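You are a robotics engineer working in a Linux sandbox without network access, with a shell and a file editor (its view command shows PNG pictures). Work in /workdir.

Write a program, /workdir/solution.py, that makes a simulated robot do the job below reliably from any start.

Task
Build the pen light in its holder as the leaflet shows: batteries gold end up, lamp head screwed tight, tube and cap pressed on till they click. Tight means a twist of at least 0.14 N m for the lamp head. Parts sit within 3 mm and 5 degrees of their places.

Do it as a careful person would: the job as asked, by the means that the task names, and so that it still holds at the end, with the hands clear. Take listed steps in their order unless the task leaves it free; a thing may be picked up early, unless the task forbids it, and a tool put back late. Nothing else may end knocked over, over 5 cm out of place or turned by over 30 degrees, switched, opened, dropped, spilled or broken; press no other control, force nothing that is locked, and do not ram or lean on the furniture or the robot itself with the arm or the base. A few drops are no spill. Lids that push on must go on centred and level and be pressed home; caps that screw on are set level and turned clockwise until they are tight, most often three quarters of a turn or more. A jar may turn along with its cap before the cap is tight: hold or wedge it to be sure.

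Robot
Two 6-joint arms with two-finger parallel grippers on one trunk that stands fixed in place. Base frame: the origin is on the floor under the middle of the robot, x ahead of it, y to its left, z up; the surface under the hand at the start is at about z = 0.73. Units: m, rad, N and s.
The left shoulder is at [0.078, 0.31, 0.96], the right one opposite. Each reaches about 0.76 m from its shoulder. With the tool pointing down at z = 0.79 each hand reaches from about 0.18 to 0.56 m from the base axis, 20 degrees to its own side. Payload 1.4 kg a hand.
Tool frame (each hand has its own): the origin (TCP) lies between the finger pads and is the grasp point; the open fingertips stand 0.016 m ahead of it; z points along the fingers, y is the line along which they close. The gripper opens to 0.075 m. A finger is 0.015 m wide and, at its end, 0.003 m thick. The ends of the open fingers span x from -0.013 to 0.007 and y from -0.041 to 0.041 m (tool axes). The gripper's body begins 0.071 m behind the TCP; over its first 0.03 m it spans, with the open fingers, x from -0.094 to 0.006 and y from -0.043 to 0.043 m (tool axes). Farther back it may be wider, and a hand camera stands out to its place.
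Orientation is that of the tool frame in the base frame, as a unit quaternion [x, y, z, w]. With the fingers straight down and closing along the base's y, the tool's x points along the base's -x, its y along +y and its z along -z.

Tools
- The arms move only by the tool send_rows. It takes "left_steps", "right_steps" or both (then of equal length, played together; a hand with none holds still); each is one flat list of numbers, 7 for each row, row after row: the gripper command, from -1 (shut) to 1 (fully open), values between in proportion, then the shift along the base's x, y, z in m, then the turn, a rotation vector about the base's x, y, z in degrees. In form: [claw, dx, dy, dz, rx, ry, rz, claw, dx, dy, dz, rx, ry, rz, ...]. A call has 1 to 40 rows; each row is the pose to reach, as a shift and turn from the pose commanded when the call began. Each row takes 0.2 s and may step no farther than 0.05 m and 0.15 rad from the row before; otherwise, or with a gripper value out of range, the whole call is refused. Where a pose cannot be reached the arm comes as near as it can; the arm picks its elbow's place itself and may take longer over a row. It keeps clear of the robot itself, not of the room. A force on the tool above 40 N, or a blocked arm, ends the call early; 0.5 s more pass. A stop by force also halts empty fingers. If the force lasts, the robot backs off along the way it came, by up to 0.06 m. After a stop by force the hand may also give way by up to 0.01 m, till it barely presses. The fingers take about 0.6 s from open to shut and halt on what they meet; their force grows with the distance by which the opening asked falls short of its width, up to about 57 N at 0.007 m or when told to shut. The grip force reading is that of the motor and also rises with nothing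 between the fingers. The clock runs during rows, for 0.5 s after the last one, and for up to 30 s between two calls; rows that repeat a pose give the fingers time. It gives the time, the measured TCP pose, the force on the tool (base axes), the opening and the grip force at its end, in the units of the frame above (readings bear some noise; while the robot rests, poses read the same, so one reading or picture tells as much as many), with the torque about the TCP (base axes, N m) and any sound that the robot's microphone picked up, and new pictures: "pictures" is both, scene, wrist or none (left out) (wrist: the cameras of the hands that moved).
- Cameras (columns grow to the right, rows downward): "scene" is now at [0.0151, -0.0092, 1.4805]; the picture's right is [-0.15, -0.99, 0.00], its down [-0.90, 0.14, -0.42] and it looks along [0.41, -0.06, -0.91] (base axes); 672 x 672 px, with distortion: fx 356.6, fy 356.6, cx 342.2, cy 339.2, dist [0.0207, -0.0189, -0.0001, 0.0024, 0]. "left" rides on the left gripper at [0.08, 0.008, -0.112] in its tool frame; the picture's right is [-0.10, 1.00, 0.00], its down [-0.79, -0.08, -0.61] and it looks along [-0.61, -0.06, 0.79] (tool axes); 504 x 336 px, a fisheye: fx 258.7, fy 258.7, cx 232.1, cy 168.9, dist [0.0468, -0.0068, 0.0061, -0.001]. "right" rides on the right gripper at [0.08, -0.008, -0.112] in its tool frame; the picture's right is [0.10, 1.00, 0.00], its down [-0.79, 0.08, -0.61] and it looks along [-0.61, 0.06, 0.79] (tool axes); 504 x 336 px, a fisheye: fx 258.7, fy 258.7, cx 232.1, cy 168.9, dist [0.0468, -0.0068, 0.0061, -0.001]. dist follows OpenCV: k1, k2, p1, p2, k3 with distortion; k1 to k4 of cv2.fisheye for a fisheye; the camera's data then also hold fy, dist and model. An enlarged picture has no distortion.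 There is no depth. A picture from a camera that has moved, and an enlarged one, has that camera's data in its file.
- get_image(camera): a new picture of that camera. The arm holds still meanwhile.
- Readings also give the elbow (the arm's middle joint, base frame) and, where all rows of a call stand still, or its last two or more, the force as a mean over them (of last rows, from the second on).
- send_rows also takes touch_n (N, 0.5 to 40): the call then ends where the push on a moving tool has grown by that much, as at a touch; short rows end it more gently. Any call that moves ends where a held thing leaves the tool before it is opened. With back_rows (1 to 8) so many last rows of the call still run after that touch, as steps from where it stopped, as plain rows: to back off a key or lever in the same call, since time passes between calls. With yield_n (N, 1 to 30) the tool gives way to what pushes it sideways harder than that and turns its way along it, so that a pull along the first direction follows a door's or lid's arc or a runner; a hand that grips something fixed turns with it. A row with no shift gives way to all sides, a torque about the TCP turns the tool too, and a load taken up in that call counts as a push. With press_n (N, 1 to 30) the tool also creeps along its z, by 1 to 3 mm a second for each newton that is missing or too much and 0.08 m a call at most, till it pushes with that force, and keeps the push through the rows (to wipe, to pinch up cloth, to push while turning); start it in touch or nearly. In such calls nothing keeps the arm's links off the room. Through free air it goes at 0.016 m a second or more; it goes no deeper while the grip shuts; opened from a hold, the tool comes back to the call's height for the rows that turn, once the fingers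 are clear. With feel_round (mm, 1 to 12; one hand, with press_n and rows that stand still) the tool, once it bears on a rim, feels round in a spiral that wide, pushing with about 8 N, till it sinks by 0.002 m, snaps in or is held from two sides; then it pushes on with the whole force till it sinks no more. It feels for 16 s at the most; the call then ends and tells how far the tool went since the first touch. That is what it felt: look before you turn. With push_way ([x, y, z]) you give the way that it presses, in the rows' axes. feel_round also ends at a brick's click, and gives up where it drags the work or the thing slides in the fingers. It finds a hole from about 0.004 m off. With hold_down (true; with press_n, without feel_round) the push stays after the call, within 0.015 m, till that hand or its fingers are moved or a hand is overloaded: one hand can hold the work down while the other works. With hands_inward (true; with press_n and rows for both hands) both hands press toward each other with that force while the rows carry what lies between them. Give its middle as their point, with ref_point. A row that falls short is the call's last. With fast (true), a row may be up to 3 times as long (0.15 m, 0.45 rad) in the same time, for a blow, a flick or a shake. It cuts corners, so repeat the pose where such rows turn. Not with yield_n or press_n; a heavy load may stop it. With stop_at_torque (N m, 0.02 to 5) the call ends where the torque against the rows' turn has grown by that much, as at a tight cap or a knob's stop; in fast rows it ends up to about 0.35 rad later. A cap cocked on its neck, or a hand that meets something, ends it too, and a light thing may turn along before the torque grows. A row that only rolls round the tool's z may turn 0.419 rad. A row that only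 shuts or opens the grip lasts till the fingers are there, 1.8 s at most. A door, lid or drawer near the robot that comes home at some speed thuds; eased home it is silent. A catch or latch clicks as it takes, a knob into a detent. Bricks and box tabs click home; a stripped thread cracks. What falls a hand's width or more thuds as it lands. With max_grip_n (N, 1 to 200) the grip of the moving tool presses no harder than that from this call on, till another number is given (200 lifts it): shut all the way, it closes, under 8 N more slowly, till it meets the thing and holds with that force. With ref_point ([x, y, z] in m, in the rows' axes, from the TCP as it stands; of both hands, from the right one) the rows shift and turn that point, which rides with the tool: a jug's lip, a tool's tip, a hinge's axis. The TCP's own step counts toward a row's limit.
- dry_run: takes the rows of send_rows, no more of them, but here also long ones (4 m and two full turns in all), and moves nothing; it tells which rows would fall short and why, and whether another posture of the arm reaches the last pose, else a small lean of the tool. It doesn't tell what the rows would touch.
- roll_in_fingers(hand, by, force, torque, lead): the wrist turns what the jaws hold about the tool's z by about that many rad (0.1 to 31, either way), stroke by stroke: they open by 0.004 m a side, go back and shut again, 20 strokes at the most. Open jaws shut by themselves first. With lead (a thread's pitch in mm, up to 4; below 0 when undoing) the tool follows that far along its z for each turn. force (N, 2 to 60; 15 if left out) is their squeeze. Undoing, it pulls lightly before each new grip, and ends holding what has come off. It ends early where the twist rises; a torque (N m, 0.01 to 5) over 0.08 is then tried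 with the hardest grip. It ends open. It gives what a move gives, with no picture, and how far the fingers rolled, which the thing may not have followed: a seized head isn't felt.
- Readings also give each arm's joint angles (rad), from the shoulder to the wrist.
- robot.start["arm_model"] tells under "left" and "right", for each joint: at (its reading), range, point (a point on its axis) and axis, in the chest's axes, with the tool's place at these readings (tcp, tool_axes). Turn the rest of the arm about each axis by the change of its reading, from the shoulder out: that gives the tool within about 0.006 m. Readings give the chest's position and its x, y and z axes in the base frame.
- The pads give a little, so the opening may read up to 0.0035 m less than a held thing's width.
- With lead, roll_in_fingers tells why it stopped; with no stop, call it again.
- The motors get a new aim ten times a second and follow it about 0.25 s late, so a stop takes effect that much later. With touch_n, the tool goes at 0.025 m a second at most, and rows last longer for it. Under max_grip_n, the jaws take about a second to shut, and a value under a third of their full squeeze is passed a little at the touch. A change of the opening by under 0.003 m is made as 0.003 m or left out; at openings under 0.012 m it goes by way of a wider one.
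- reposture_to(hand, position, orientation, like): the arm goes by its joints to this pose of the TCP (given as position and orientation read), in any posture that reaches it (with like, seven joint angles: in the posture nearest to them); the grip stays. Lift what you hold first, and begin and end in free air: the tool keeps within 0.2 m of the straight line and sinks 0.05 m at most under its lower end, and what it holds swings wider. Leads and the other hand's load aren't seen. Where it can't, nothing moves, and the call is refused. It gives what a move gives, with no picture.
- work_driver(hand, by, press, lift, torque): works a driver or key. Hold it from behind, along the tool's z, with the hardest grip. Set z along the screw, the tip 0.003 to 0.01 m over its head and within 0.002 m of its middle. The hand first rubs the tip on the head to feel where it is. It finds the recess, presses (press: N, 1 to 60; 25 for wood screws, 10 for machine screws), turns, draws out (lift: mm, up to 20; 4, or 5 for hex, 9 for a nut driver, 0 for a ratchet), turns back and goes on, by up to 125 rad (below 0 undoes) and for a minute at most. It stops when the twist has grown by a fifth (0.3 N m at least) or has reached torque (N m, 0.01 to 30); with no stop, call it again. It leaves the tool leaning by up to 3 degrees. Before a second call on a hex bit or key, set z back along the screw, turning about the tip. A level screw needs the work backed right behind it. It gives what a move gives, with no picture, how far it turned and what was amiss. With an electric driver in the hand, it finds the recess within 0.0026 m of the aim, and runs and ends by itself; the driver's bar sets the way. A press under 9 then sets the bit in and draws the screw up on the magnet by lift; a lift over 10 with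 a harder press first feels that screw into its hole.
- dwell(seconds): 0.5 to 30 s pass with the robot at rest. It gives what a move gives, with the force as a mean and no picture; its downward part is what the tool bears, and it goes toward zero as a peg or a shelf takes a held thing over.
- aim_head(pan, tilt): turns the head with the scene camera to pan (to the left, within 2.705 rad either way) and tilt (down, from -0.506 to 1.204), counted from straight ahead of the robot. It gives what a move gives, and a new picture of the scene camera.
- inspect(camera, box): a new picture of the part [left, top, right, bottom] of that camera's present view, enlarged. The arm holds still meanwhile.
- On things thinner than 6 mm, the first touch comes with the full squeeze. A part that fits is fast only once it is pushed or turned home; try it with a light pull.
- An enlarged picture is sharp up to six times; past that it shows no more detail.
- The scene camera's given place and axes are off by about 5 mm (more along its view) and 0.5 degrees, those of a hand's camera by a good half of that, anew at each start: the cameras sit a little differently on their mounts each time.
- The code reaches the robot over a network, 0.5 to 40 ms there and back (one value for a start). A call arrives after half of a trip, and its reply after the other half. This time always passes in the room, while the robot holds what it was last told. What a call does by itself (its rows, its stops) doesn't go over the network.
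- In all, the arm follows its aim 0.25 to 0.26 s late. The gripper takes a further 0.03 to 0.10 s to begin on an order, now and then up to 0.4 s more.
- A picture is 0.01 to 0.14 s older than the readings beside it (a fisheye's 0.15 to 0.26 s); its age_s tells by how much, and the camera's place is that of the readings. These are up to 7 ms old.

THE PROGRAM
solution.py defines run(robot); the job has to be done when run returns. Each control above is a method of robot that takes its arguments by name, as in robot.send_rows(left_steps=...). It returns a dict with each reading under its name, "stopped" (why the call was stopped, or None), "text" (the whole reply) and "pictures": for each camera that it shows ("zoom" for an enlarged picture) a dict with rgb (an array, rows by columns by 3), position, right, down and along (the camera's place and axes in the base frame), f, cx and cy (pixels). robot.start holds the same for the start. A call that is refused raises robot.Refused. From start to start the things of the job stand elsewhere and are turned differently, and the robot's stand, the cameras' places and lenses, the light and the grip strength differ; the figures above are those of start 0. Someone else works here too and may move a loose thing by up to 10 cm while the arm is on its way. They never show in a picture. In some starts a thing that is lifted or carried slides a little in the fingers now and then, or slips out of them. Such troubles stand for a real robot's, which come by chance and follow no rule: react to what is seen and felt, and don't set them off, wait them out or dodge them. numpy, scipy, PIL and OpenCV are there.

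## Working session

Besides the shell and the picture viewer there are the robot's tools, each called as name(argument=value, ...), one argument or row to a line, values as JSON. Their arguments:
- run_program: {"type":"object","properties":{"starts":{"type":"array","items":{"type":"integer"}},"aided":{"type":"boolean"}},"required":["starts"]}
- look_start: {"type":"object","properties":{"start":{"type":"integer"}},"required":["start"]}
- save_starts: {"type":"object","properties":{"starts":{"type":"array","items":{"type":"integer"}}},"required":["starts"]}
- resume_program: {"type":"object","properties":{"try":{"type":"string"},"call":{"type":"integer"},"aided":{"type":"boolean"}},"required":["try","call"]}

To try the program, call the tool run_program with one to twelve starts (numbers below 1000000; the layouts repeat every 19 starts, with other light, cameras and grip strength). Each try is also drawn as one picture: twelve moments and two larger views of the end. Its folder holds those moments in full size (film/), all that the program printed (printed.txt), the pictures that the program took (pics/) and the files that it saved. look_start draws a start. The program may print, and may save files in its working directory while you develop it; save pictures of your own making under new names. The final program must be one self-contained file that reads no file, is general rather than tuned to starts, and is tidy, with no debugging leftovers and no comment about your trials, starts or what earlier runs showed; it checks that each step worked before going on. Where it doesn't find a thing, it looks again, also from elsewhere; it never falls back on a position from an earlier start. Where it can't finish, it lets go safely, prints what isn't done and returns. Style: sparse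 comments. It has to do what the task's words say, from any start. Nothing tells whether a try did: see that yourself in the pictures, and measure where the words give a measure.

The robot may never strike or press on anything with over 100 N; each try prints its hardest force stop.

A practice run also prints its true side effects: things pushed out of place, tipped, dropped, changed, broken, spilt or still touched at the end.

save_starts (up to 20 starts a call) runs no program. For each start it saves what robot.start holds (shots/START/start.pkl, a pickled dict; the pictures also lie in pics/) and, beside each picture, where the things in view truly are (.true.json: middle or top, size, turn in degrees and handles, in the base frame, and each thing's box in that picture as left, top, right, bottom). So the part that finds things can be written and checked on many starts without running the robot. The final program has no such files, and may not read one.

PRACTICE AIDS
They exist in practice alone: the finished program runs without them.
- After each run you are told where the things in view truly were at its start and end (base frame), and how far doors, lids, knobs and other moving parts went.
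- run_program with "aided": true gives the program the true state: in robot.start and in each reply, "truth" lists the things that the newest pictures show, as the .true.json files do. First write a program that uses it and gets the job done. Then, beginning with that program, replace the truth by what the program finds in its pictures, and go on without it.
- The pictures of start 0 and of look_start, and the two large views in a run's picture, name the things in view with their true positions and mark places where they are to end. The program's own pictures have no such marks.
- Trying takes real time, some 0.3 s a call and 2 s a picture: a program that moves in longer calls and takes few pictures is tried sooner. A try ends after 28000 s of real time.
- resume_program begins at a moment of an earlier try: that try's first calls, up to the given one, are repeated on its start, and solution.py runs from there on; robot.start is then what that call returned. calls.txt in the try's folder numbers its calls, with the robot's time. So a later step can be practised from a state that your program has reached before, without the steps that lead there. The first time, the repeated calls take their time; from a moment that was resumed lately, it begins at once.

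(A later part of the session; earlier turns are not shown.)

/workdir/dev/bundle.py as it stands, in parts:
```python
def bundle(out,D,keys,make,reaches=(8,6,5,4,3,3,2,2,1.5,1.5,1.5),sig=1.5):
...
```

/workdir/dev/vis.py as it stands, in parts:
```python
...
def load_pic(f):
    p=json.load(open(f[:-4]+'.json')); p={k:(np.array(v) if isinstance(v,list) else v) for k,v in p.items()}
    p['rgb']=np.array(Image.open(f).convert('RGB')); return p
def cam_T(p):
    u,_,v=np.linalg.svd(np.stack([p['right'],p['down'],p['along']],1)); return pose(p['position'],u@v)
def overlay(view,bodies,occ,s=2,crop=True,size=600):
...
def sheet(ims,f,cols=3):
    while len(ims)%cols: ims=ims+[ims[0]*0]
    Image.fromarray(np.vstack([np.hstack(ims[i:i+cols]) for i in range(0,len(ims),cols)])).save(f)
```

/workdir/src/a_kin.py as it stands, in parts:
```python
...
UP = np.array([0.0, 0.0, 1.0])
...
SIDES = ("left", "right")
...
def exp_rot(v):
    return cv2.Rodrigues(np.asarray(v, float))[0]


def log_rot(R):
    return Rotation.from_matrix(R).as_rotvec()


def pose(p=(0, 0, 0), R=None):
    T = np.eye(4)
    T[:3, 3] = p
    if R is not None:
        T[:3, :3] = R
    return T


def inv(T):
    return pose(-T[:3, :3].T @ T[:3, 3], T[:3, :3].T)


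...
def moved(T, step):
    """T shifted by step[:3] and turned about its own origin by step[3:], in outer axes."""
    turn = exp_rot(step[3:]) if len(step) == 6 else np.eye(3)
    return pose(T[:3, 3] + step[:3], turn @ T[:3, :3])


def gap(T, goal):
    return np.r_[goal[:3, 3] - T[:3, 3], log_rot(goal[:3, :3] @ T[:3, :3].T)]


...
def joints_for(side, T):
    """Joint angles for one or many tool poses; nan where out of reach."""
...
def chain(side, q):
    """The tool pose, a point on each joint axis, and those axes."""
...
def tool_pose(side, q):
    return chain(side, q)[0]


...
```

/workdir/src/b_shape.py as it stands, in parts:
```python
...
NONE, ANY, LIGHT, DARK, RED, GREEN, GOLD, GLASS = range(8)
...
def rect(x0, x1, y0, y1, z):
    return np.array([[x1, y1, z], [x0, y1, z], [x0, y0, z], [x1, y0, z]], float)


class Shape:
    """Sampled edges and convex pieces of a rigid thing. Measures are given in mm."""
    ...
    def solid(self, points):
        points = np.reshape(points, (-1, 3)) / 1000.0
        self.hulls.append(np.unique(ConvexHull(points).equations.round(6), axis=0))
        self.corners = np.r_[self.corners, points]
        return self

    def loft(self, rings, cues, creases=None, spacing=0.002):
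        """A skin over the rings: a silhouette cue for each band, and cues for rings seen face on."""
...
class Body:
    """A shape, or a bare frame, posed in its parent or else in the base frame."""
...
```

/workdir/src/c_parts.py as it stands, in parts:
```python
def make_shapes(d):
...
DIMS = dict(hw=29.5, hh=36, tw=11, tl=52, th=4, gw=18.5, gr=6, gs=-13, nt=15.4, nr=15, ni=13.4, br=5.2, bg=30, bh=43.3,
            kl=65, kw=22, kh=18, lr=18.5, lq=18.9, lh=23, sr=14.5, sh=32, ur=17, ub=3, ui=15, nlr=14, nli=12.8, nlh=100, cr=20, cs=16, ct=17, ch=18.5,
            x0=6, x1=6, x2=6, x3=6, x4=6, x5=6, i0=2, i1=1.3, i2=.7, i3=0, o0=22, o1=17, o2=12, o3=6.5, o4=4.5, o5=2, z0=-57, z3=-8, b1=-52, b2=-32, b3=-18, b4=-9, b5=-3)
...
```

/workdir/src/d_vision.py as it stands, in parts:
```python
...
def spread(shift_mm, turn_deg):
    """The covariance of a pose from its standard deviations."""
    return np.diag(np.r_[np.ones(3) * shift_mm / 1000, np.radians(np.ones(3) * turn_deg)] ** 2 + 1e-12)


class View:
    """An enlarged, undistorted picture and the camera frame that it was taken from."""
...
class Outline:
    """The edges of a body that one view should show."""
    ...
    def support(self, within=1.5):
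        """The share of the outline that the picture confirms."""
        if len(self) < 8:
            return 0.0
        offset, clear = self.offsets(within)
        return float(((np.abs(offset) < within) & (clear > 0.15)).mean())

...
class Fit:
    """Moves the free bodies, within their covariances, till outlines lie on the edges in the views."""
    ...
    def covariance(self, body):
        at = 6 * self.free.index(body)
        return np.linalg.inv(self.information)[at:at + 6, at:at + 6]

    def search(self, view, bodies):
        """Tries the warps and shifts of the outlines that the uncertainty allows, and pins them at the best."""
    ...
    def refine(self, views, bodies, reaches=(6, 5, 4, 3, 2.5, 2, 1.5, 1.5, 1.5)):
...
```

```bash
cd /workdir && cat > dev/an5.py <<'E'
for f in ['src/a_kin.py','src/b_shape.py','src/c_parts.py','src/d_vision.py','dev/vis.py']: exec(open(f).read())
import pickle
np.set_printoptions(precision=1,suppress=True,linewidth=200)
S=make_shapes(DIMS)
L=pickle.load(open('runs/012_start8/log.pkl','rb'))
Rz=lambda a: exp_rot([0,0,np.radians(a)])
def reading(r,side): return pose(r[side+'_position'],Rotation.from_quat(r[side+'_orientation']).as_matrix())
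U=np.array([1e3,1e3,1e3,57.3,57.3,57.3])
bs=[Body(S['holder'],pose([.535,-.05,.73])),Body(S['grip'],pose([.535,-.05,.821])),Body(S['liner'],pose([.685,-.092,.73])),Body(S['head'],pose([.623,-.203,.73])),Body(S['cap'],pose([.413,-.019,.73])),Body(S['block'],pose([.4233,.1247,.73],Rz(-52)))]
out=[];ims=[]
for s,g,cmd,r,p in L:
    cam=Body(None,cam_T(p)); v=View(p,cam,np.array([161/255,148/139,110/68]) if s=='left' else np.ones(3)); T0=cam.T
    bs[1].T=pose([.535,-.05,.821])
    F=Fit({cam:spread(10,4),bs[1]:spread([.3,.3,.05],[.3,.3,1])},bs); F.search(v,bs); F.refine([v],bs)
    C=F.covariance(cam)
    q=joints_for(s,reading(r,s)); qc=joints_for(s,cmd)
    print(s,[round(Outline(v,b,bs).support(),2) for b in bs],gap(T0,cam.T)*U,np.sqrt(np.diag(C))*U,q*57.3)
    out.append((s,q,qc,reading(r,s),T0,cam.T,C)); ims.append(overlay(v,bs,bs,crop=False,size=380))
pickle.dump(out,open('tmp/cal8.pkl','wb'))
sheet(ims[:4]+ims[14:22],'tmp/a.png',4)
E
python3 dev/an5.py
```

```text
left [0.93, 0.89, 0.97, 0.95, 0.0, 0.0] [ 4.1 16.8 -3.5  5.8  1.6 -1.9] [0.6 0.6 0.6 0.1 0.1 0.1] [-55.7  29.7  97.7   8.   47.3 -32.8]
left [0.93, 1.0, 0.6, 0.86, 0.0, 0.0] [ 4.8 10.9  7.8  3.1  1.7 -2.3] [0.7 0.6 0.6 0.1 0.1 0.1] [-36.1  49.1  51.4  48.5  -0.1  -5.1]
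left [1.0, 0.99, 0.9, 0.91, 0.0, 0.0] [ 4.2 15.2  1.6  4.   1.7 -2.1] [0.5 0.5 0.5 0.1 0.1 0.1] [-36.6  27.9 100.1  -1.4   1.3  -6.6]
left [1.0, 0.99, 0.94, 0.95, 1.0, 0.0] [ 6.6  8.3  0.5  2.5  1.6 -2. ] [0.6 0.5 0.5 0.1 0.1 0.1] [-23.7  28.5  95.   12.6 -35.5  42. ]
left [1.0, 0.99, 0.82, 1.0, 0.0, 0.0] [ 7.1 15.1  0.3  3.   1.9 -2. ] [0.4 0.7 0.6 0.2 0.1 0.1] [-29.   38.9  88.2   4.8 -25.8  15.6]
left [0.86, 0.95, 1.0, 0.83, 1.0, 0.0] [ 5.6  8.4  2.8  2.4  2.  -2.1] [0.6 0.5 0.6 0.1 0.1 0.1] [-25.5  43.2  61.2  45.9 -32.4  44.7]
left [1.0, 0.99, 0.85, 1.0, 0.0, 0.0] [ 7.1 16.2 -3.6  3.9  2.4 -2.1] [0.4 0.6 0.5 0.2 0.1 0.1] [-33.6  35.6  91.3   1.9 -11.9  19.6]
left [0.94, 0.99, 0.91, 0.82, 0.0, 0.0] [ 5.5 14.   7.3  3.4  2.1 -2.3] [0.6 0.6 0.7 0.1 0.1 0.1] [-38.3  49.7  48.9  50.6   6.1  -5.9]
left [0.96, 0.86, 0.88, 0.0, 0.0, 0.0] [ 0.8 14.1 -3.6  5.2  2.4 -1.7] [0.7 0.8 0.7 0.2 0.1 0.1] [-50.1  46.8  66.3  37.1  48.5 -71.3]
left [0.77, 0.95, 0.87, 0.0, 0.0, 0.0] [-2.2 14.7 -9.4  6.2  3.  -1.5] [1.2 1.  0.8 0.2 0.1 0.1] [-53.1  47.9  66.9  37.5  54.8 -69.1]
left [0.82, 0.98, 0.98, 0.91, 1.0, 0.0] [-3.2  1.2 -6.6  3.   3.2 -2.9] [0.6 0.5 0.5 0.1 0.1 0.1] [-31.4  59.9  36.   60.1 -26.   64.5]
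left [0.95, 0.91, 0.99, 0.92, 0.0, 0.0] [ 3.7 16.3  0.3  4.8  1.7 -2. ] [0.6 0.6 0.6 0.1 0.1 0.1] [-49.6  33.2  84.4  22.8  36.8 -41.5]
left [1.0, 0.97, 0.86, 0.91, 0.0, 0.0] [ 3.6 13.2  2.6  3.8  1.7 -1.8] [0.5 0.5 0.5 0.1 0.1 0.1] [-34.   28.2 103.7  -8.7  -5.4  -6.6]
left [1.0, 0.99, 0.84, 0.88, 0.0, 0.0] [ 5.4 11.8  0.9  3.1  1.5 -2. ] [0.6 0.9 0.8 0.2 0.1 0.1] [-28.1  18.1 109.4  -2.3 -20.2  16.7]
right [0.91, 0.81, 0.86, 0.0, 0.0, 0.0] [ 1.6  2.3  7.6 -0.9 -0.2 -0.4] [0.5 1.  0.8 0.2 0.1 0.1] [ 28.8  23.  105.8   5.1  -2.    0.4]
right [1.0, 0.89, 0.98, 0.93, 0.0, 0.0] [ 4.6 -1.8  9.4 -0.2 -1.  -0.2] [0.8 0.7 0.7 0.1 0.1 0.1] [ 51.4  27.9  97.7  25.5 -55.8  63.8]
right [0.93, 0.97, 0.92, 0.0, 1.0, 0.74] [ 1.   6.   1.4 -1.7 -0.  -0.1] [0.7 0.7 0.6 0.1 0.1 0.1] [ 25.2  41.6  63.4  50.6  10.9 -25.2]
right [0.77, 1.0, 0.99, 0.81, 0.0, 0.0] [ 4.6 -1.5 -0.  -1.3  0.   0. ] [0.6 0.6 0.7 0.1 0.1 0.1] [ 36.8  42.9  61.1  56.3 -29.3  56.9]
right [1.0, 0.97, 0.98, 0.0, 1.0, 0.84] [-0.2  5.4 10.8 -0.9 -1.5 -0.4] [0.7 0.6 0.7 0.1 0.1 0.1] [ 18.4  22.6  93.9  29.   26.6 -51.7]
right [0.91, 0.97, 0.94, 0.0, 0.0, 0.81] [ 2.2  4.1  6.8 -1.1 -0.8 -0.1] [0.7 0.9 0.7 0.2 0.1 0.1] [ 16.6  27.3  87.6  32.   26.8 -13.8]
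right [0.92, 0.99, 0.9, 0.71, 0.0, 0.32] [ 4.3  3.3  5.6 -1.1 -0.6 -0.1] [0.6 0.7 0.6 0.1 0.1 0.1] [28.7 47.5 54.4 55.4 -2.6 -0.4]
right [0.97, 0.98, 0.98, 0.79, 0.0, 0.0] [ 4.8  1.3  7.5 -0.8 -0.6 -0.5] [0.5 0.7 0.6 0.1 0.1 0.1] [ 32.6  30.6  90.9  19.1 -16.7  17.6]
right [0.78, 0.99, 0.89, 0.0, 0.0, 0.58] [ 1.7  3.8 12.1 -0.3 -1.7 -0.4] [0.8 1.1 0.9 0.2 0.2 0.1] [ 26.1  16.9  96.4  26.3   4.9 -11.7]
right [0.98, 0.93, 0.0, 0.0, 1.0, 0.84] [-2.1  4.   2.3 -1.5 -0.2  0.2] [0.7 0.7 0.7 0.2 0.2 0.1] [  7.5  46.4  58.6  65.9  51.3 -83.8]
right [0.86, 0.98, 0.91, 0.74, 0.0, 1.0] [ 3.3  1.9  9.6 -0.6 -1.2 -0.4] [0.6 1.1 0.8 0.2 0.1 0.1] [ 27.3  16.6 101.7  19.   -0.1   7.5]
right [0.0, 0.91, 0.91, 0.0, 0.0, 0.47] [ 3.9  3.9  9.8  0.3 -2.  -0.8] [0.8 0.9 0.9 0.2 0.1 0.2] [ 12.5  18.7 116.2  -5.7  36.9 -20.8]
right [0.0, 0.85, 0.81, 0.0, 0.0, 0.0] [ 1.6 -1.6 10.  -0.5 -0.6 -0.5] [0.8 1.4 1.  0.3 0.1 0.2] [ 24.8   9.8 132.7 -25.6   4.1   8.9]
right [0.93, 0.99, 0.92, 0.77, 0.0, 0.0] [ 3.6  1.2  4.7 -1.  -0.4 -0.3] [0.6 0.9 0.7 0.1 0.1 0.1] [ 31.5  28.2  85.1  32.5 -10.6  12.7]
```

View /workdir/tmp/a.png

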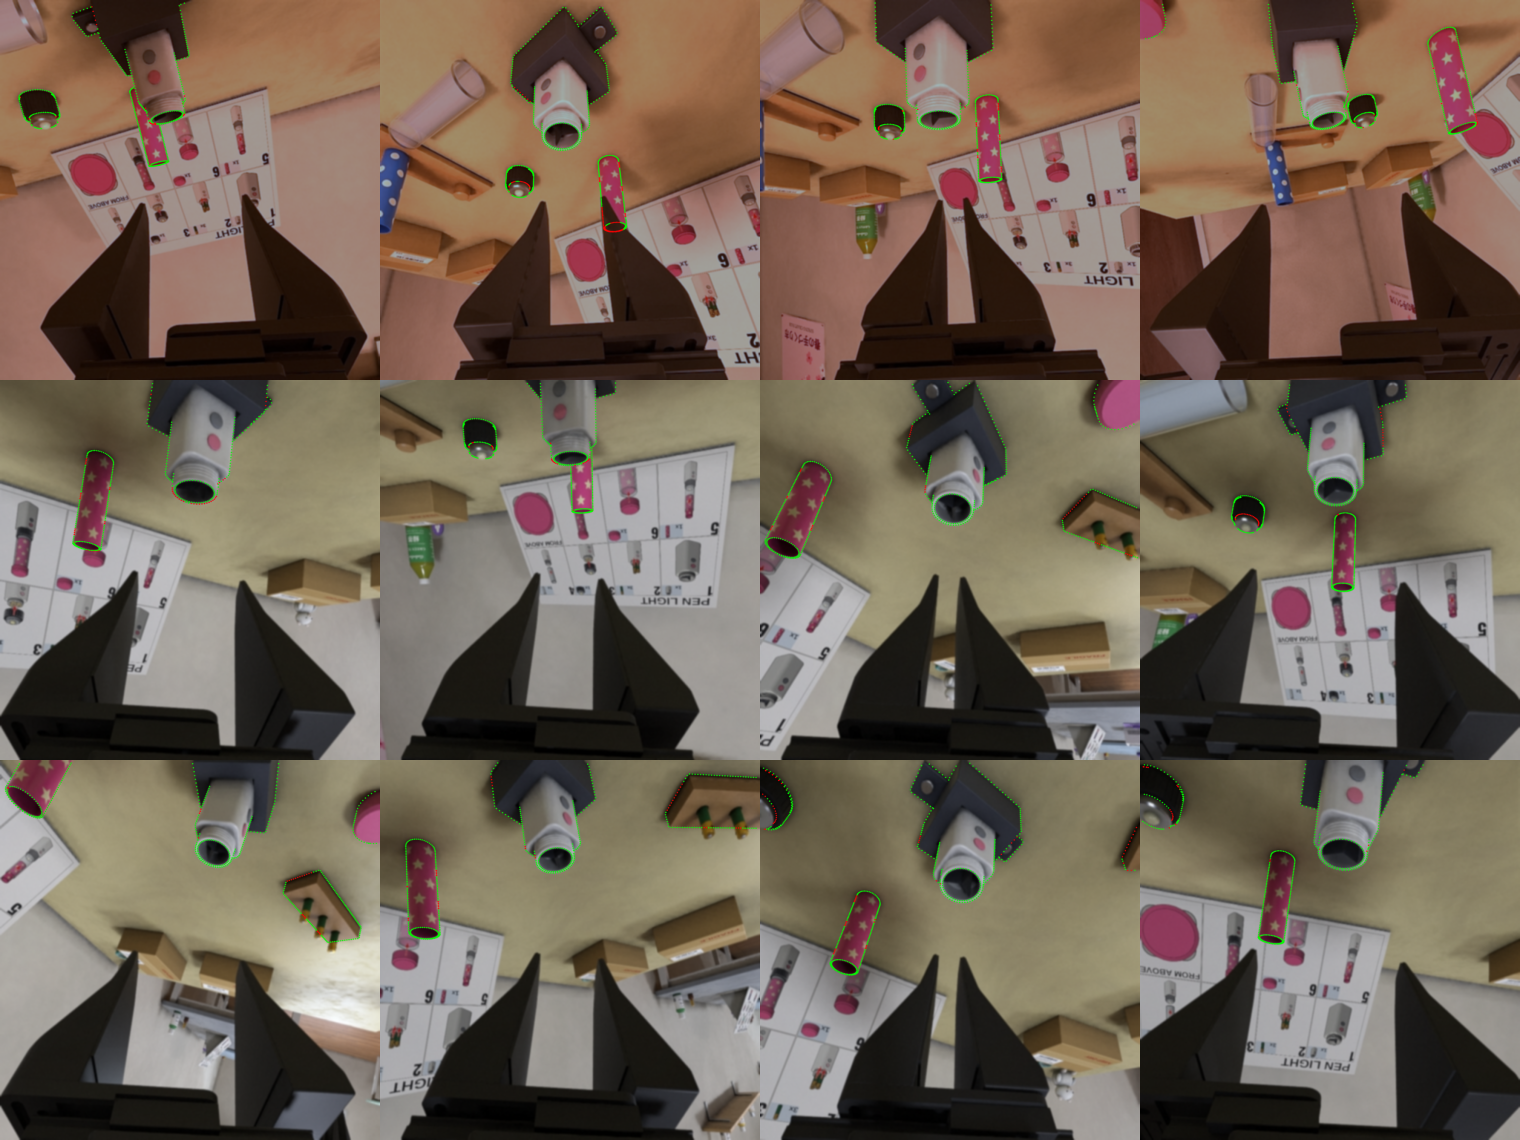

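```bash
cd /workdir && cat > dev/an6.py <<'E'
for f in ['src/a_kin.py']: exec(open(f).read())
import pickle
from scipy.optimize import least_squares
np.set_printoptions(precision=1,suppress=True,linewidth=200)
U=np.array([1e3,1e3,1e3,57.3,57.3,57.3])
D=pickle.load(open('tmp/cal8.pkl','rb'))
def grav(s,q):
    T,P,A=chain(s,q)
    ms=[(1.3,(P[1]+P[2])/2,2),(1.0,(P[2]+P[3])/2,3),(.45,(P[3]+P[4])/2,4),(.4,P[5]+T[:3,2]*.03,5),(.7,P[5]+T[:3,2]*.09,6)]
    t=np.zeros(6)
    for m,c,n in ms: t[:n]+=(np.cross(A,c-P)@(-9.81*m*UP))[:n]
    return t
for side in SIDES:
    d=[x for x in D if x[0]==side]; qm=np.mean([x[1] for x in d],0)
    M=inv(d[0][3])@d[0][4]
    for name,n,fn in [('offset',0,lambda p,x:0),('sag',3,lambda p,x:np.r_[0,p,0,0]*grav(side,x[1])/[1,5,5,1,1,1]),('scale',6,lambda p,x:p*(x[1]-qm)),('backlash',6,lambda p,x:p*np.tanh((x[2]-x[1])/.005)),
         ('scale+backl',12,lambda p,x:p[:6]*(x[1]-qm)+p[6:]*np.tanh((x[2]-x[1])/.005))]:
        def err(p):
            Mm=moved(M,p[6:12]); return np.array([gap(tool_pose(side,x[1]+p[:6]+fn(p[12:],x))@Mm,x[5]) for x in d])
        Ls=[np.linalg.cholesky(np.linalg.inv(x[6]+np.diag((np.array([.1,.1,.1,.02,.02,.02])/U)**2))).T for x in d]
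        def res(p):
            return np.r_[np.concatenate([l@e for l,e in zip(Ls,err(p))]),p[:6]/.04,p[6:9]/.002,p[9:12]/.004,p[12:]/.03]
        r=least_squares(res,np.zeros(12+n),loss='soft_l1',f_scale=2)
        e=err(r.x)
        tcp=np.array([ei[:3]+np.cross(ei[3:],x[3][:3,3]-x[4][:3,3]) for ei,x in zip(e,d)])
        print(side,name,'cost',round(r.cost),'off',r.x[:6]*57.3,'mount',r.x[6:12]*U,'x(mrad)',r.x[12:]*1e3,'rms',np.sqrt((e**2).mean(0))*U*10,'tcp',np.sqrt((tcp**2).mean(0))*1e4)
        if name=='offset': print(np.c_[e*U,tcp*1e3,[(x[2]-x[1])*1e3 for x in d]])
E
python3 dev/an6.py
```

```text
left offset cost 992 off [ 0.9  2.8 -1.7  2.9  0.4  3.4] mount [-10.3   0.9  -8.2   1.4  -0.3  -0. ] x(mrad) [] rms [29.6 27.  37.9  2.8  4.3  1.9] tcp [30.2 25.7 40.7]
[[  2.2   3.4  -5.4   0.1  -0.4  -0.2   2.1   2.8  -4.5   0.2  23.4 -18.7 -11.   20.6  -6.1]
 [ -5.4  -1.1   7.1   0.3  -0.7   0.1  -4.5  -0.7   8.1   7.6  24.3 -27.   14.  -15.2  10.6]
 [ -2.    0.7   0.3   0.2  -0.1  -0.1  -2.2   0.5   0.2  -0.4  16.1   5.5  -2.8  13.8  -9.8]
 [  1.2  -1.5  -0.2   0.   -0.2   0.    1.2  -1.5  -0.1   7.4  22.9 -28.2  14.8 -15.8   7.4]
 [  0.    2.    1.4   0.3   0.3   0.    0.    2.    0.5  -5.3  27.2 -30.6  -1.5   7.9  -9.1]
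 [ -1.6  -0.    3.5   0.3  -0.1   0.1  -1.2   0.2   2.8   8.8  22.5 -20.7  14.5 -16.8  12.3]
 [  1.6   4.5  -4.1   0.4   0.6  -0.1   1.4   4.4  -5.7  -7.5  21.3  -2.5   4.1  13.   -9.7]
 [ -4.4   2.7   6.1   0.3  -0.5   0.3  -3.6   3.6   6.6  -5.7  29.3 -30.4  22.9  14.2 -13.1]
 [  2.6  -4.5   2.6  -0.1   0.1   0.2   2.4  -4.1   2.2  -4.8  24.1  10.6 -15.5  18.8  -5.8]
 [  0.1  -3.4  -4.9   0.5   0.6   0.3  -0.   -2.8  -5.8  -4.3  29.1 -24.2   5.6  18.8   0.6]
 [ -6.7  -4.2  -3.4   0.4   0.8  -0.3  -8.1  -3.8  -4.    5.7  40.2 -41.9  35.6 -17.1   6.9]
 [  0.5   0.8   0.5  -0.2  -0.3   0.1   0.5   1.    1.3  -6.9  11.8   4.7  -4.1  19.3 -11.4]
 [ -2.6  -2.3   2.8   0.2   0.1  -0.   -2.6  -2.4   2.2   7.2  19.    8.7  -6.6 -11.1   7.6]
 [ -0.7   0.1  -1.6  -0.   -0.2  -0.2  -1.1  -0.2  -1.3  10.1  20.7  -0.1  20.  -17.9  10.8]]
left sag cost 895 off [1.1 2.3 9.3 2.5 0.4 3.4] mount [-5.8 -0.5 -4.3  1.5 -0.5  0. ] x(mrad) [   0.8 -175.    29. ] rms [24.  31.  32.   4.3  4.2  1.8] tcp [26.6 28.7 32.9]
left scale cost 786 off [ 0.8  3.5 -5.1  6.2  0.7  3.3] mount [-2.5  0.8 -3.7  1.6 -0.9  0. ] x(mrad) [-34.2  97.4  85.9  38.  -21.6   4.4] rms [31.6 25.5 31.9  2.8  3.5  1.8] tcp [32.  25.7 29.7]
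left backlash cost 890 off [ 0.9 -2.4 -1.3  2.4  0.4  3.4] mount [-11.   -0.2  -9.4   1.3   0.1   0. ] x(mrad) [-1.1 88.  -1.9 -1.7  4.  -1. ] rms [28.6 24.4 37.7  2.7  5.1  2.6] tcp [29.1 22.1 40.5]
left scale+backl cost 736 off [ 0.7  5.  -4.3  5.7  0.4  3.3] mount [-3.1  1.7 -2.6  1.1 -0.7 -0. ] x(mrad) [-18.4  86.6  70.1  18.3 -13.6   2.3  -2.7 -34.5  -1.4   5.1  -0.4  -1.2] rms [30.7 18.2 31.5  2.1  3.9  1.7] tcp [32.1 17.3 29.9]
right offset cost 1098 off [ 0.2 -0.6 -1.2  1.4 -1.1 -0.3] mount [-2.4  0.9  5.8  0.2  0.3 -0. ] x(mrad) [] rms [31.4 19.6 35.7  5.   5.9  1.4] tcp [32.4 17.6 47.6]
[[ -5.3  -1.6   0.9  -0.    0.5   0.1  -5.6  -1.3  -0.1   1.3  18.4 -12.6 -13.1 -13.3  -8.2]
 [ -3.5  -0.5   0.8   0.3  -0.4   0.2  -3.5  -0.2   1.4   5.    9.1 -17.    7.8 -18.8   7.3]
 [ -1.1   2.7  -5.3  -0.6   0.8  -0.1  -1.9   1.9  -7.3  -4.3  18.2 -17.6   6.2  12.2  -9.3]
 [ -0.4   1.1  -5.6  -0.5   0.7  -0.   -1.    0.6  -6.7   4.7  17.4 -16.2  10.  -15.6  11.7]
 [ -1.8   0.5   3.    0.3  -0.5   0.1  -1.6   0.7   3.9  -8.2  16.8  -3.1  -4.1  19.3 -12.1]
 [ -1.7  -0.3   0.5   0.    0.1   0.1  -2.   -0.1   0.5  -3.5  13.6 -16.    2.4 -11.3  12.5]
 [  1.3   1.2   0.1  -0.    0.2  -0.2   1.2   0.9  -0.3   4.9  21.  -19.3   9.8 -12.4  11.5]
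 [ -2.2  -0.6   1.1   0.    0.1  -0.   -2.2  -0.7   0.9   7.2  21.1   5.2  -8.6 -17.7  10.6]
 [ -2.6   0.2   5.5   0.8  -0.9  -0.   -2.1   0.6   8.2  -7.1  10.8  12.7   4.8  16.3  -8. ]
 [ -1.5  -0.9  -7.   -0.3   0.8   0.1  -1.7  -0.9  -7.4  -3.5  21.9 -23.   13.2  18.2  -3.1]
 [ -2.6  -0.9   3.4   0.2  -0.5   0.   -2.4  -0.7   4.7   3.9  10.5   9.4  -8.9 -12.2   9.8]
 [ -2.7  -1.5   2.1   1.4  -1.1  -0.2  -2.5  -2.1   6.3  -6.5  18.5   0.9 -14.5  16.7  -7.4]
 [ -7.5  -6.    3.4   0.3   0.    0.3  -7.9  -5.4   3.7   8.6  12.6   8.4   2.8 -13.2  14.1]
 [ -1.8  -0.3  -1.2  -0.2   0.3  -0.1  -2.   -0.6  -1.9   7.6  21.7 -22.2  16.2 -15.9  11.6]]
right sag cost 694 off [ 0.7 -5.8  5.8  0.1 -1.4  0. ] mount [-2.2 -1.3  4.8  0.2  0.3  0. ] x(mrad) [ 42.9 -99.2  25. ] rms [17.  15.8 19.7  4.2  4.7  1.3] tcp [17.5 14.9 26.3]
right scale cost 696 off [ 0.6 -1.7 -0.9  2.4 -1.4  0. ] mount [-1.4 -1.2 11.1  0.1  0.2  0. ] x(mrad) [20.8 94.5 22.9 -6.4 -1.   6.4] rms [16.2 19.9 23.2  4.3  4.7  1.8] tcp [16.9 17.9 30.4]
right backlash cost 740 off [  0.5 -16.6  -1.1   0.5  -1.2  -0.1] mount [-4.  -1.2 -2.8  0.5  0.   0. ] x(mrad) [ -5.3 297.7  -3.9   1.3  -6.7  -1.9] rms [24.2 12.3 24.2  4.4  4.4  1.4] tcp [24.9  9.5 32.5]
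right scale+backl cost 598 off [ 0.4 -7.3 -0.7  1.6 -1.2 -0.1] mount [-3.1 -0.5  6.8  0.2  0.1  0. ] x(mrad) [ 24.6  70.7   9.9 -20.   -0.1   8.2  -3.2 107.4  -3.1   3.5  -2.2  -3. ] rms [15.1 10.2 22.7  4.   4.5  1.6] tcp [15.8  7.7 28.4]
```

```bash
cd /workdir && sed -n 5,20p runs/012_start8/calls.txt | cut -c1-150; cat > dev/an7.py <<'E'
exec(open('dev/an6.py').read().split('for side in SIDES')[0])
L=pickle.load(open('runs/012_start8/log.pkl','rb'))
for x,l in zip(D,L):
    M=inv(D[0 if x[0]=='left' else 14][3])@D[0 if x[0]=='left' else 14][4]
    qp=joints_for(x[0],x[4]@inv(M))
    q=joints_for(x[0],x[5]@inv(M)); print(x[0],(q-qp)*1e3,x[1]*57.3,l[4]['age_s'],(qp-x[1])*1e3)
E
python3 dev/an7.py
```

```text
5 10.9 s inspect
6 18.5 s send_rows
7 19.7 s send_rows
8 19.7 s inspect
9 20.9 s send_rows
10 26.6 s send_rows
11 27.7 s send_rows
12 27.8 s inspect
13 28.9 s send_rows
14 32.8 s send_rows
15 34.0 s send_rows
16 34.0 s inspect
17 35.1 s send_rows
18 38.9 s send_rows
19 40.0 s send_rows
20 40.1 s inspect
left [ 17.   20.2 -12.7  27.3  -9.9  88.8] [-55.7  29.7  97.7   8.   47.3 -32.8] 0.198 [ 0.  0.  0. -0. -0.  0.]
left [  10.3   51.5 -114.2  118.2   -1.2   57.6] [-36.1  49.1  51.4  48.5  -0.1  -5.1] 0.192 [ 0.   3.2 -6.7  4.2 -1.4  0.2]
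left [ 18.9  16.4 -38.8  86.4 -18.3  64.9] [-36.6  27.9 100.1  -1.4   1.3  -6.6] 0.174 [-0.2  1.8 -2.   0.5  0.2  0.2]
left [ 14.9  37.6 -72.1 117.6 -10.7  69.1] [-23.7  28.5  95.   12.6 -35.5  42. ] 0.175 [-0.6 -0.6  1.2 -1.   0.3 -0.4]
left [ 24.2  32.8 -67.8 119.7 -20.8  70.3] [-29.   38.9  88.2   4.8 -25.8  15.6] 0.175 [ 0.2 -0.4  0.4 -0.8 -0.6 -1. ]
left [  12.4   62.2 -120.9  143.1   -1.9   64.9] [-25.5  43.2  61.2  45.9 -32.4  44.7] 0.199 [-0.4  0.8 -2.3  1.9 -1.9  0.4]
left [ 25.9  36.9 -53.  103.8 -24.7  68.6] [-33.6  35.6  91.3   1.9 -11.9  19.6] 0.202 [-1.   1.3 -3.6  3.1  1.  -0.3]
left [  16.5   51.  -108.2  116.6   -5.4   61.3] [-38.3  49.7  48.9  50.6   6.1  -5.9] 0.194 [-0.   3.2 -7.2  5.3 -0.3 -1.1]
left [ 13.   29.7 -53.2  62.8   3.5  76.7] [-50.1  46.8  66.3  37.1  48.5 -71.3] 0.197 [ 1.   0.8 -2.7  2.3 -1.5  1.2]
left [  8.1  41.1 -48.   65.7   5.7  72.4] [-53.1  47.9  66.9  37.5  54.8 -69.1] 0.185 [ 1.1  2.2 -4.4  3.5 -2.1 -0.7]
left [  -5.    81.2 -135.1  153.    -2.2   54.1] [-31.4  59.9  36.   60.1 -26.   64.5] 0.193 [ 0.3  3.9 -8.6  5.9 -0.3 -0.7]
left [ 18.   15.5 -28.   49.3  -7.   77. ] [-49.6  33.2  84.4  22.8  36.8 -41.5] 0.201 [ 0.7  2.1 -5.   4.9 -0.7 -1.1]
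left [ 15.7  14.3 -46.1  98.9 -16.5  60.2] [-34.   28.2 103.7  -8.7  -5.4  -6.6] 0.193 [-0.5  1.3 -2.1  0.8  1.8  0.3]
left [ 19.   23.1 -46.2  94.4 -20.8  65.7] [-28.1  18.1 109.4  -2.3 -20.2  16.7] 0.183 [-0.4  1.3 -2.9  2.4  0.2  0.5]
right [  7.1   0.5 -33.1  37.5 -21.3  -1.6] [ 28.8  23.  105.8   5.1  -2.    0.4] 0.19 [ 0. -0.  0.  0.  0. -0.]
right [ -6.1 -16.4 -12.3   4.3 -12.5 -19.1] [ 51.4  27.9  97.7  25.5 -55.8  63.8] 0.173 [ 0.3 -0.4  0.8 -0.1  0.2  0.2]
right [ 16.   29.1 -47.4  30.3 -32.    5. ] [ 25.2  41.6  63.4  50.6  10.9 -25.2] 0.169 [ 0.4 -1.   1.7 -1.7 -1.3  0.8]
right [ -4.   25.8 -47.3  29.1 -15.  -11.5] [ 36.8  42.9  61.1  56.3 -29.3  56.9] 0.195 [-0.2  1.5 -3.1  4.1  0.3  1. ]
right [ 19.  -13.2 -15.1   4.7 -33.3   8.8] [ 18.4  22.6  93.9  29.   26.6 -51.7] 0.168 [-0.5  2.2 -3.8  3.3  0.7 -1.4]
right [ 13.7   3.  -31.8  21.2 -26.8  -0.1] [ 16.6  27.3  87.6  32.   26.8 -13.8] 0.166 [ 0.4  0.4 -2.   3.3 -1.3 -0.2]
right [  5.3  34.  -82.   47.3 -22.6  -1.3] [28.7 47.5 54.4 55.4 -2.6 -0.4] 0.181 [-0.4  0.2 -0.9  2.  -0.5  0.2]
right [  0.3   7.3 -43.   32.4 -18.7  -4.3] [ 32.6  30.6  90.9  19.1 -16.7  17.6] 0.173 [ 0.3  0.6 -1.8  3.1 -0.3 -0.6]
right [ 11.2  -9.8 -34.2  19.6 -25.6   2.2] [ 26.1  16.9  96.4  26.3   4.9 -11.7] 0.197 [-0.7 -0.9  1.3  0.1  0.6  0.2]
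right [ 16.1 -12.6  17.5 -14.8 -28.3  12.8] [  7.5  46.4  58.6  65.9  51.3 -83.8] 0.169 [ 0.7  0.3 -1.6  0.9 -1.6  2.2]
right [  5.6  -3.7 -35.3  25.7 -22.5  -3.8] [ 27.3  16.6 101.7  19.   -0.1   7.5] 0.176 [ 0.4  0.8 -0.7  1.3 -1.  -0.6]
right [  8.1 -21.3  -5.7 -16.6 -18.4  15.1] [ 12.5  18.7 116.2  -5.7  36.9 -20.8] 0.19 [ 0.3 -0.1 -0.3  1.8 -1.3  1.2]
right [ -1.7 -27.4 -16.1  37.3 -11.7  -7.5] [ 24.8   9.8 132.7 -25.6   4.1   8.9] 0.181 [-0.5 -0.2 -2.4  4.8  2.1  0.3]
right [  2.2  13.4 -39.1  27.6 -20.3  -4.3] [ 31.5  28.2  85.1  32.5 -10.6  12.7] 0.173 [ 0.7  1.5 -2.6  3.3 -2.   0.1]
```

```bash
cd /workdir && cat > dev/fing.py <<'E'
for f in ['src/a_kin.py','src/b_shape.py','src/c_parts.py','src/d_vision.py','dev/vis.py','dev/bundle.py']: exec(open(f).read())
import pickle
np.set_printoptions(precision=2,suppress=True,linewidth=200)
U=np.array([1e3,1e3,1e3,57.3,57.3,57.3])
def reading(r,side): return pose(r[side+'_position'],Rotation.from_quat(r[side+'_orientation']).as_matrix())
def qof(r,s):
    j=r[s+'_joint angles']; return np.array([-j[0],j[1],j[3],j[4],j[5]-np.pi/2,-j[6]])
M={};E=[]
for s in SIDES:
    Ms=[]
    for n in range(59):
        st=pickle.load(open(f'shots/{n}/start.pkl','rb')); Ms.append(inv(tool_pose(s,qof(st,s)))@cam_T(st['pictures'][s])); E.append(gap(tool_pose(s,qof(st,s)),reading(st,s)))
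    g=np.array([gap(Ms[0],m) for m in Ms]); M[s]=moved(Ms[0],g.mean(0)); print(s,g.std(0)*U,M[s][:3,3]*1e3,log_rot(M[s][:3,:3])*100)
print(np.mean(E,0)*U,np.std(E,0)*U)
print(st['pictures']['left']['right'],st['pictures']['left']['position'])
ZS=[-57,-42,-25,-8,3,14.5,16]
def make(d):
    S={}
    rings=[rect(d[f'b{k}'],d[f'x{k}'],d[f'i{k}'],d[f'o{k}'],z) for k,z in enumerate(ZS)]
    for name, flip in (('finger+', 1), ('finger-', -1)):
        rs = [(q * [1, flip, 1])[::flip] for q in rings]
        S[name] = Shape().loft(rs + [np.tile(rs[-1].mean(0), (4, 1))], [NONE,NONE]+[DARK] * 5, spacing=0.0015)
        for a, b in zip(rs, rs[1:]): S[name].solid([a, b])
    return S
D={}
for k,v in enumerate([(-88,6,2,25),(-52,6,1.3,19),(-32,6,.7,13),(-17,6,0,6),(-9.5,6,0,4.2),(-3.5,6,0,2),(-2,5.5,0,1.2)]):
    for c,x in zip('bxio',v): D[f'{c}{k}']=x
S=make(D); out=[]
def undist(p):
    K=np.array([[p['f'],0,p['cx']],[0,p['fy'],p['cy']],[0,0,1]]); K2=np.array([[520,0,252],[0,520,200],[0,0,1.]])
    a,b=cv2.fisheye.initUndistortRectifyMap(K,np.array(p['dist']),np.eye(3),K2,(504,504),cv2.CV_32FC1)
    return dict(rgb=cv2.remap(np.array(p['rgb']),a,b,cv2.INTER_CUBIC),f=520,cx=252,cy=200)
def case(s,p,w,cam=None):
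    cam=Body(None,M[s]); v=View(p,cam,np.ones(3)); bs=[]
    for nm,sg in (('finger+',1),('finger-',-1)):
        b=Body(S[nm],pose([0,sg*w/2,0])); b.name=nm; bs.append(b)
    F=Fit({cam:spread(2,.25)},bs); F.search(v,bs); F.refine([v],bs); out.append((v,bs,F)); return v,bs,F
for n in range(0,40):
    st=pickle.load(open(f'shots/{n}/start.pkl','rb'))
    for s in SIDES: case(s,undist(st['pictures'][s]),st[s+'_width'])
for n,w in (('014',.075),('016',.0375),('018',.01125),('020',0)): case('right',load_pic(f'runs/011_start0/pics/{n}_zoom.png'),w)
L=pickle.load(open('runs/012_start8/log.pkl','rb'))
for s,g,cmd,r,p in L[:4]+L[14:18]: case(s,p,r[s+'_width']); print(r[s+'_width'])
bundle(out,D,[k for k in D if k[1] not in '01'],make,reaches=(5,4,3,2,2,1.5,1.5),sig=.7)
G=np.array([gap(F.start[0],v.camera.T)*U for v,bs,F in out]); print(G[:80].mean(0),G[:80].std(0)); print(G[[1,16,17]]);print(G[80:])
print([round(np.mean([Outline(v,b,bs).support() for b in bs]),2) for v,bs,F in out])
sheet([overlay(v,bs,bs,size=500) for v,bs,F in out[:2]+out[80:84]],'tmp/a.png',3)
E
time python3 dev/fing.py
```

```text
left [0.3  0.21 0.23 0.06 0.08 0.06] [  81.61    7.28 -111.31] [-49.64 -54.73 160.19]
right [  1.62 302.35   2.1    0.96   0.08   1.4 ] [  84.27  -64.32 -113.77] [-53.37 -48.45 142.12]
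[  0.   -28.52   0.     0.03   0.01  -0.16] [  0.23 217.71   0.21   0.68   0.07   0.99]
[0.08 1.   0.  ] [0.17 0.48 1.08]
0.0531
0.03
0.0111
0.0748
0.0531
0.03
0.0111
0.075
b2=-35.14(±0.43), x2=8.89(±0.24), i2=0.74(±0.11), o2=11.40(±0.18), b3=-20.61(±0.39), x3=7.23(±0.23), i3=-0.18(±0.09), o3=6.97(±0.13), b4=-11.35(±0.40), x4=8.39(±0.24), i4=-0.51(±0.09), o4=4.33(±0.15), b5=-2.65(±0.28), x5=7.94(±0.21), i5=-0.12(±0.06), o5=2.54(±0.09), b6=-1.99(±0.70), x6=5.52(±0.70), i6=0.48(±0.12), o6=1.20(±0.70)
[ 0.    0.23  0.29 -0.02 -0.    0.01] [1.7  2.38 2.07 0.1  0.07 0.08]
[[-1.01 -5.    0.64  0.15 -0.01  0.11]
 [ 1.8  -0.71 -4.57  0.18 -0.05 -0.06]
 [ 0.09 -0.61  0.18  0.01  0.01  0.01]]
[[-0.88 -3.2   1.82  0.15  0.02  0.1 ]
 [ 2.42  2.2   0.68 -0.04  0.09 -0.07]
 [-2.01 -2.77  0.43  0.1  -0.06  0.1 ]
 [-0.92 -1.31  0.1   0.04 -0.03  0.05]
 [ 1.76 -0.83 -4.21  0.15 -0.04  0.01]
 [ 0.43 -0.99 -2.01  0.1   0.01  0.06]
 [-1.26 -1.18  0.86  0.12  0.01  0.02]
 [ 2.16 -0.87 -4.97  0.18 -0.08 -0.05]
 [-2.73  0.61 -1.44 -0.12 -0.1   0.02]
 [-1.66 -4.17  0.54  0.14 -0.04  0.11]
 [-0.1  -0.75  0.16  0.02  0.    0.01]
 [-3.36  4.5   4.4   0.05  0.02  0.15]]
[np.float64(0.97), np.float64(0.03), np.float64(0.94), np.float64(0.0), np.float64(0.98), np.float64(0.0), np.float64(0.95), np.float64(0.0), np.float64(1.0), np.float64(0.03), np.float64(1.0), np.float64(0.15), np.float64(0.99), np.float64(0.15), np.float64(1.0), np.float64(0.0), np.float64(0.98), np.float64(0.04), np.float64(1.0), np.float64(0.2), np.float64(0.99), np.float64(0.04), np.float64(1.0), np.float64(0.15), np.float64(0.96), np.float64(0.08), np.float64(1.0), np.float64(0.11), np.float64(0.96), np.float64(0.06), np.float64(0.96), np.float64(0.05), np.float64(1.0), np.float64(0.21), np.float64(0.98), np.float64(0.02), np.float64(0.97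), np.float64(0.02), np.float64(0.94), np.float64(0.02), np.float64(0.9), np.float64(0.0), np.float64(0.97), np.float64(0.02), np.float64(1.0), np.float64(0.0), np.float64(1.0), np.float64(0.01), np.float64(0.99), np.float64(0.01), np.float64(1.0), np.float64(0.09), np.float64(1.0), np.float64(0.01), np.float64(0.98), np.float64(0.07), np.float64(1.0), np.float64(0.03), np.float64(0.99), np.float64(0.07), np.float64(1.0), np.float64(0.16), np.float64(0.98), np.float64(0.1), np.float64(0.99), np.float64(0.13), np.float64(0.95), np.float64(0.03), np.float64(1.0), np.float64(0.02), np.float64(1.0), np.float64(0.02), np.float64(0.97), np.float64(0.02), np.float64(0.97), np.float64(0.0), np.float64(0.99), np.float64(0.04), np.float64(0.97), np.float64(0.0), np.float64(0.09), np.float64(0.17), np.float64(0.16), np.float64(0.15), np.float64(1.0), np.float64(0.99), np.float64(0.99), np.float64(1.0), np.float64(0.33), np.float64(0.11), np.float64(0.08), np.float64(0.33)]
real	0m6.922s
user	0m6.414s
sys	0m0.764s
```

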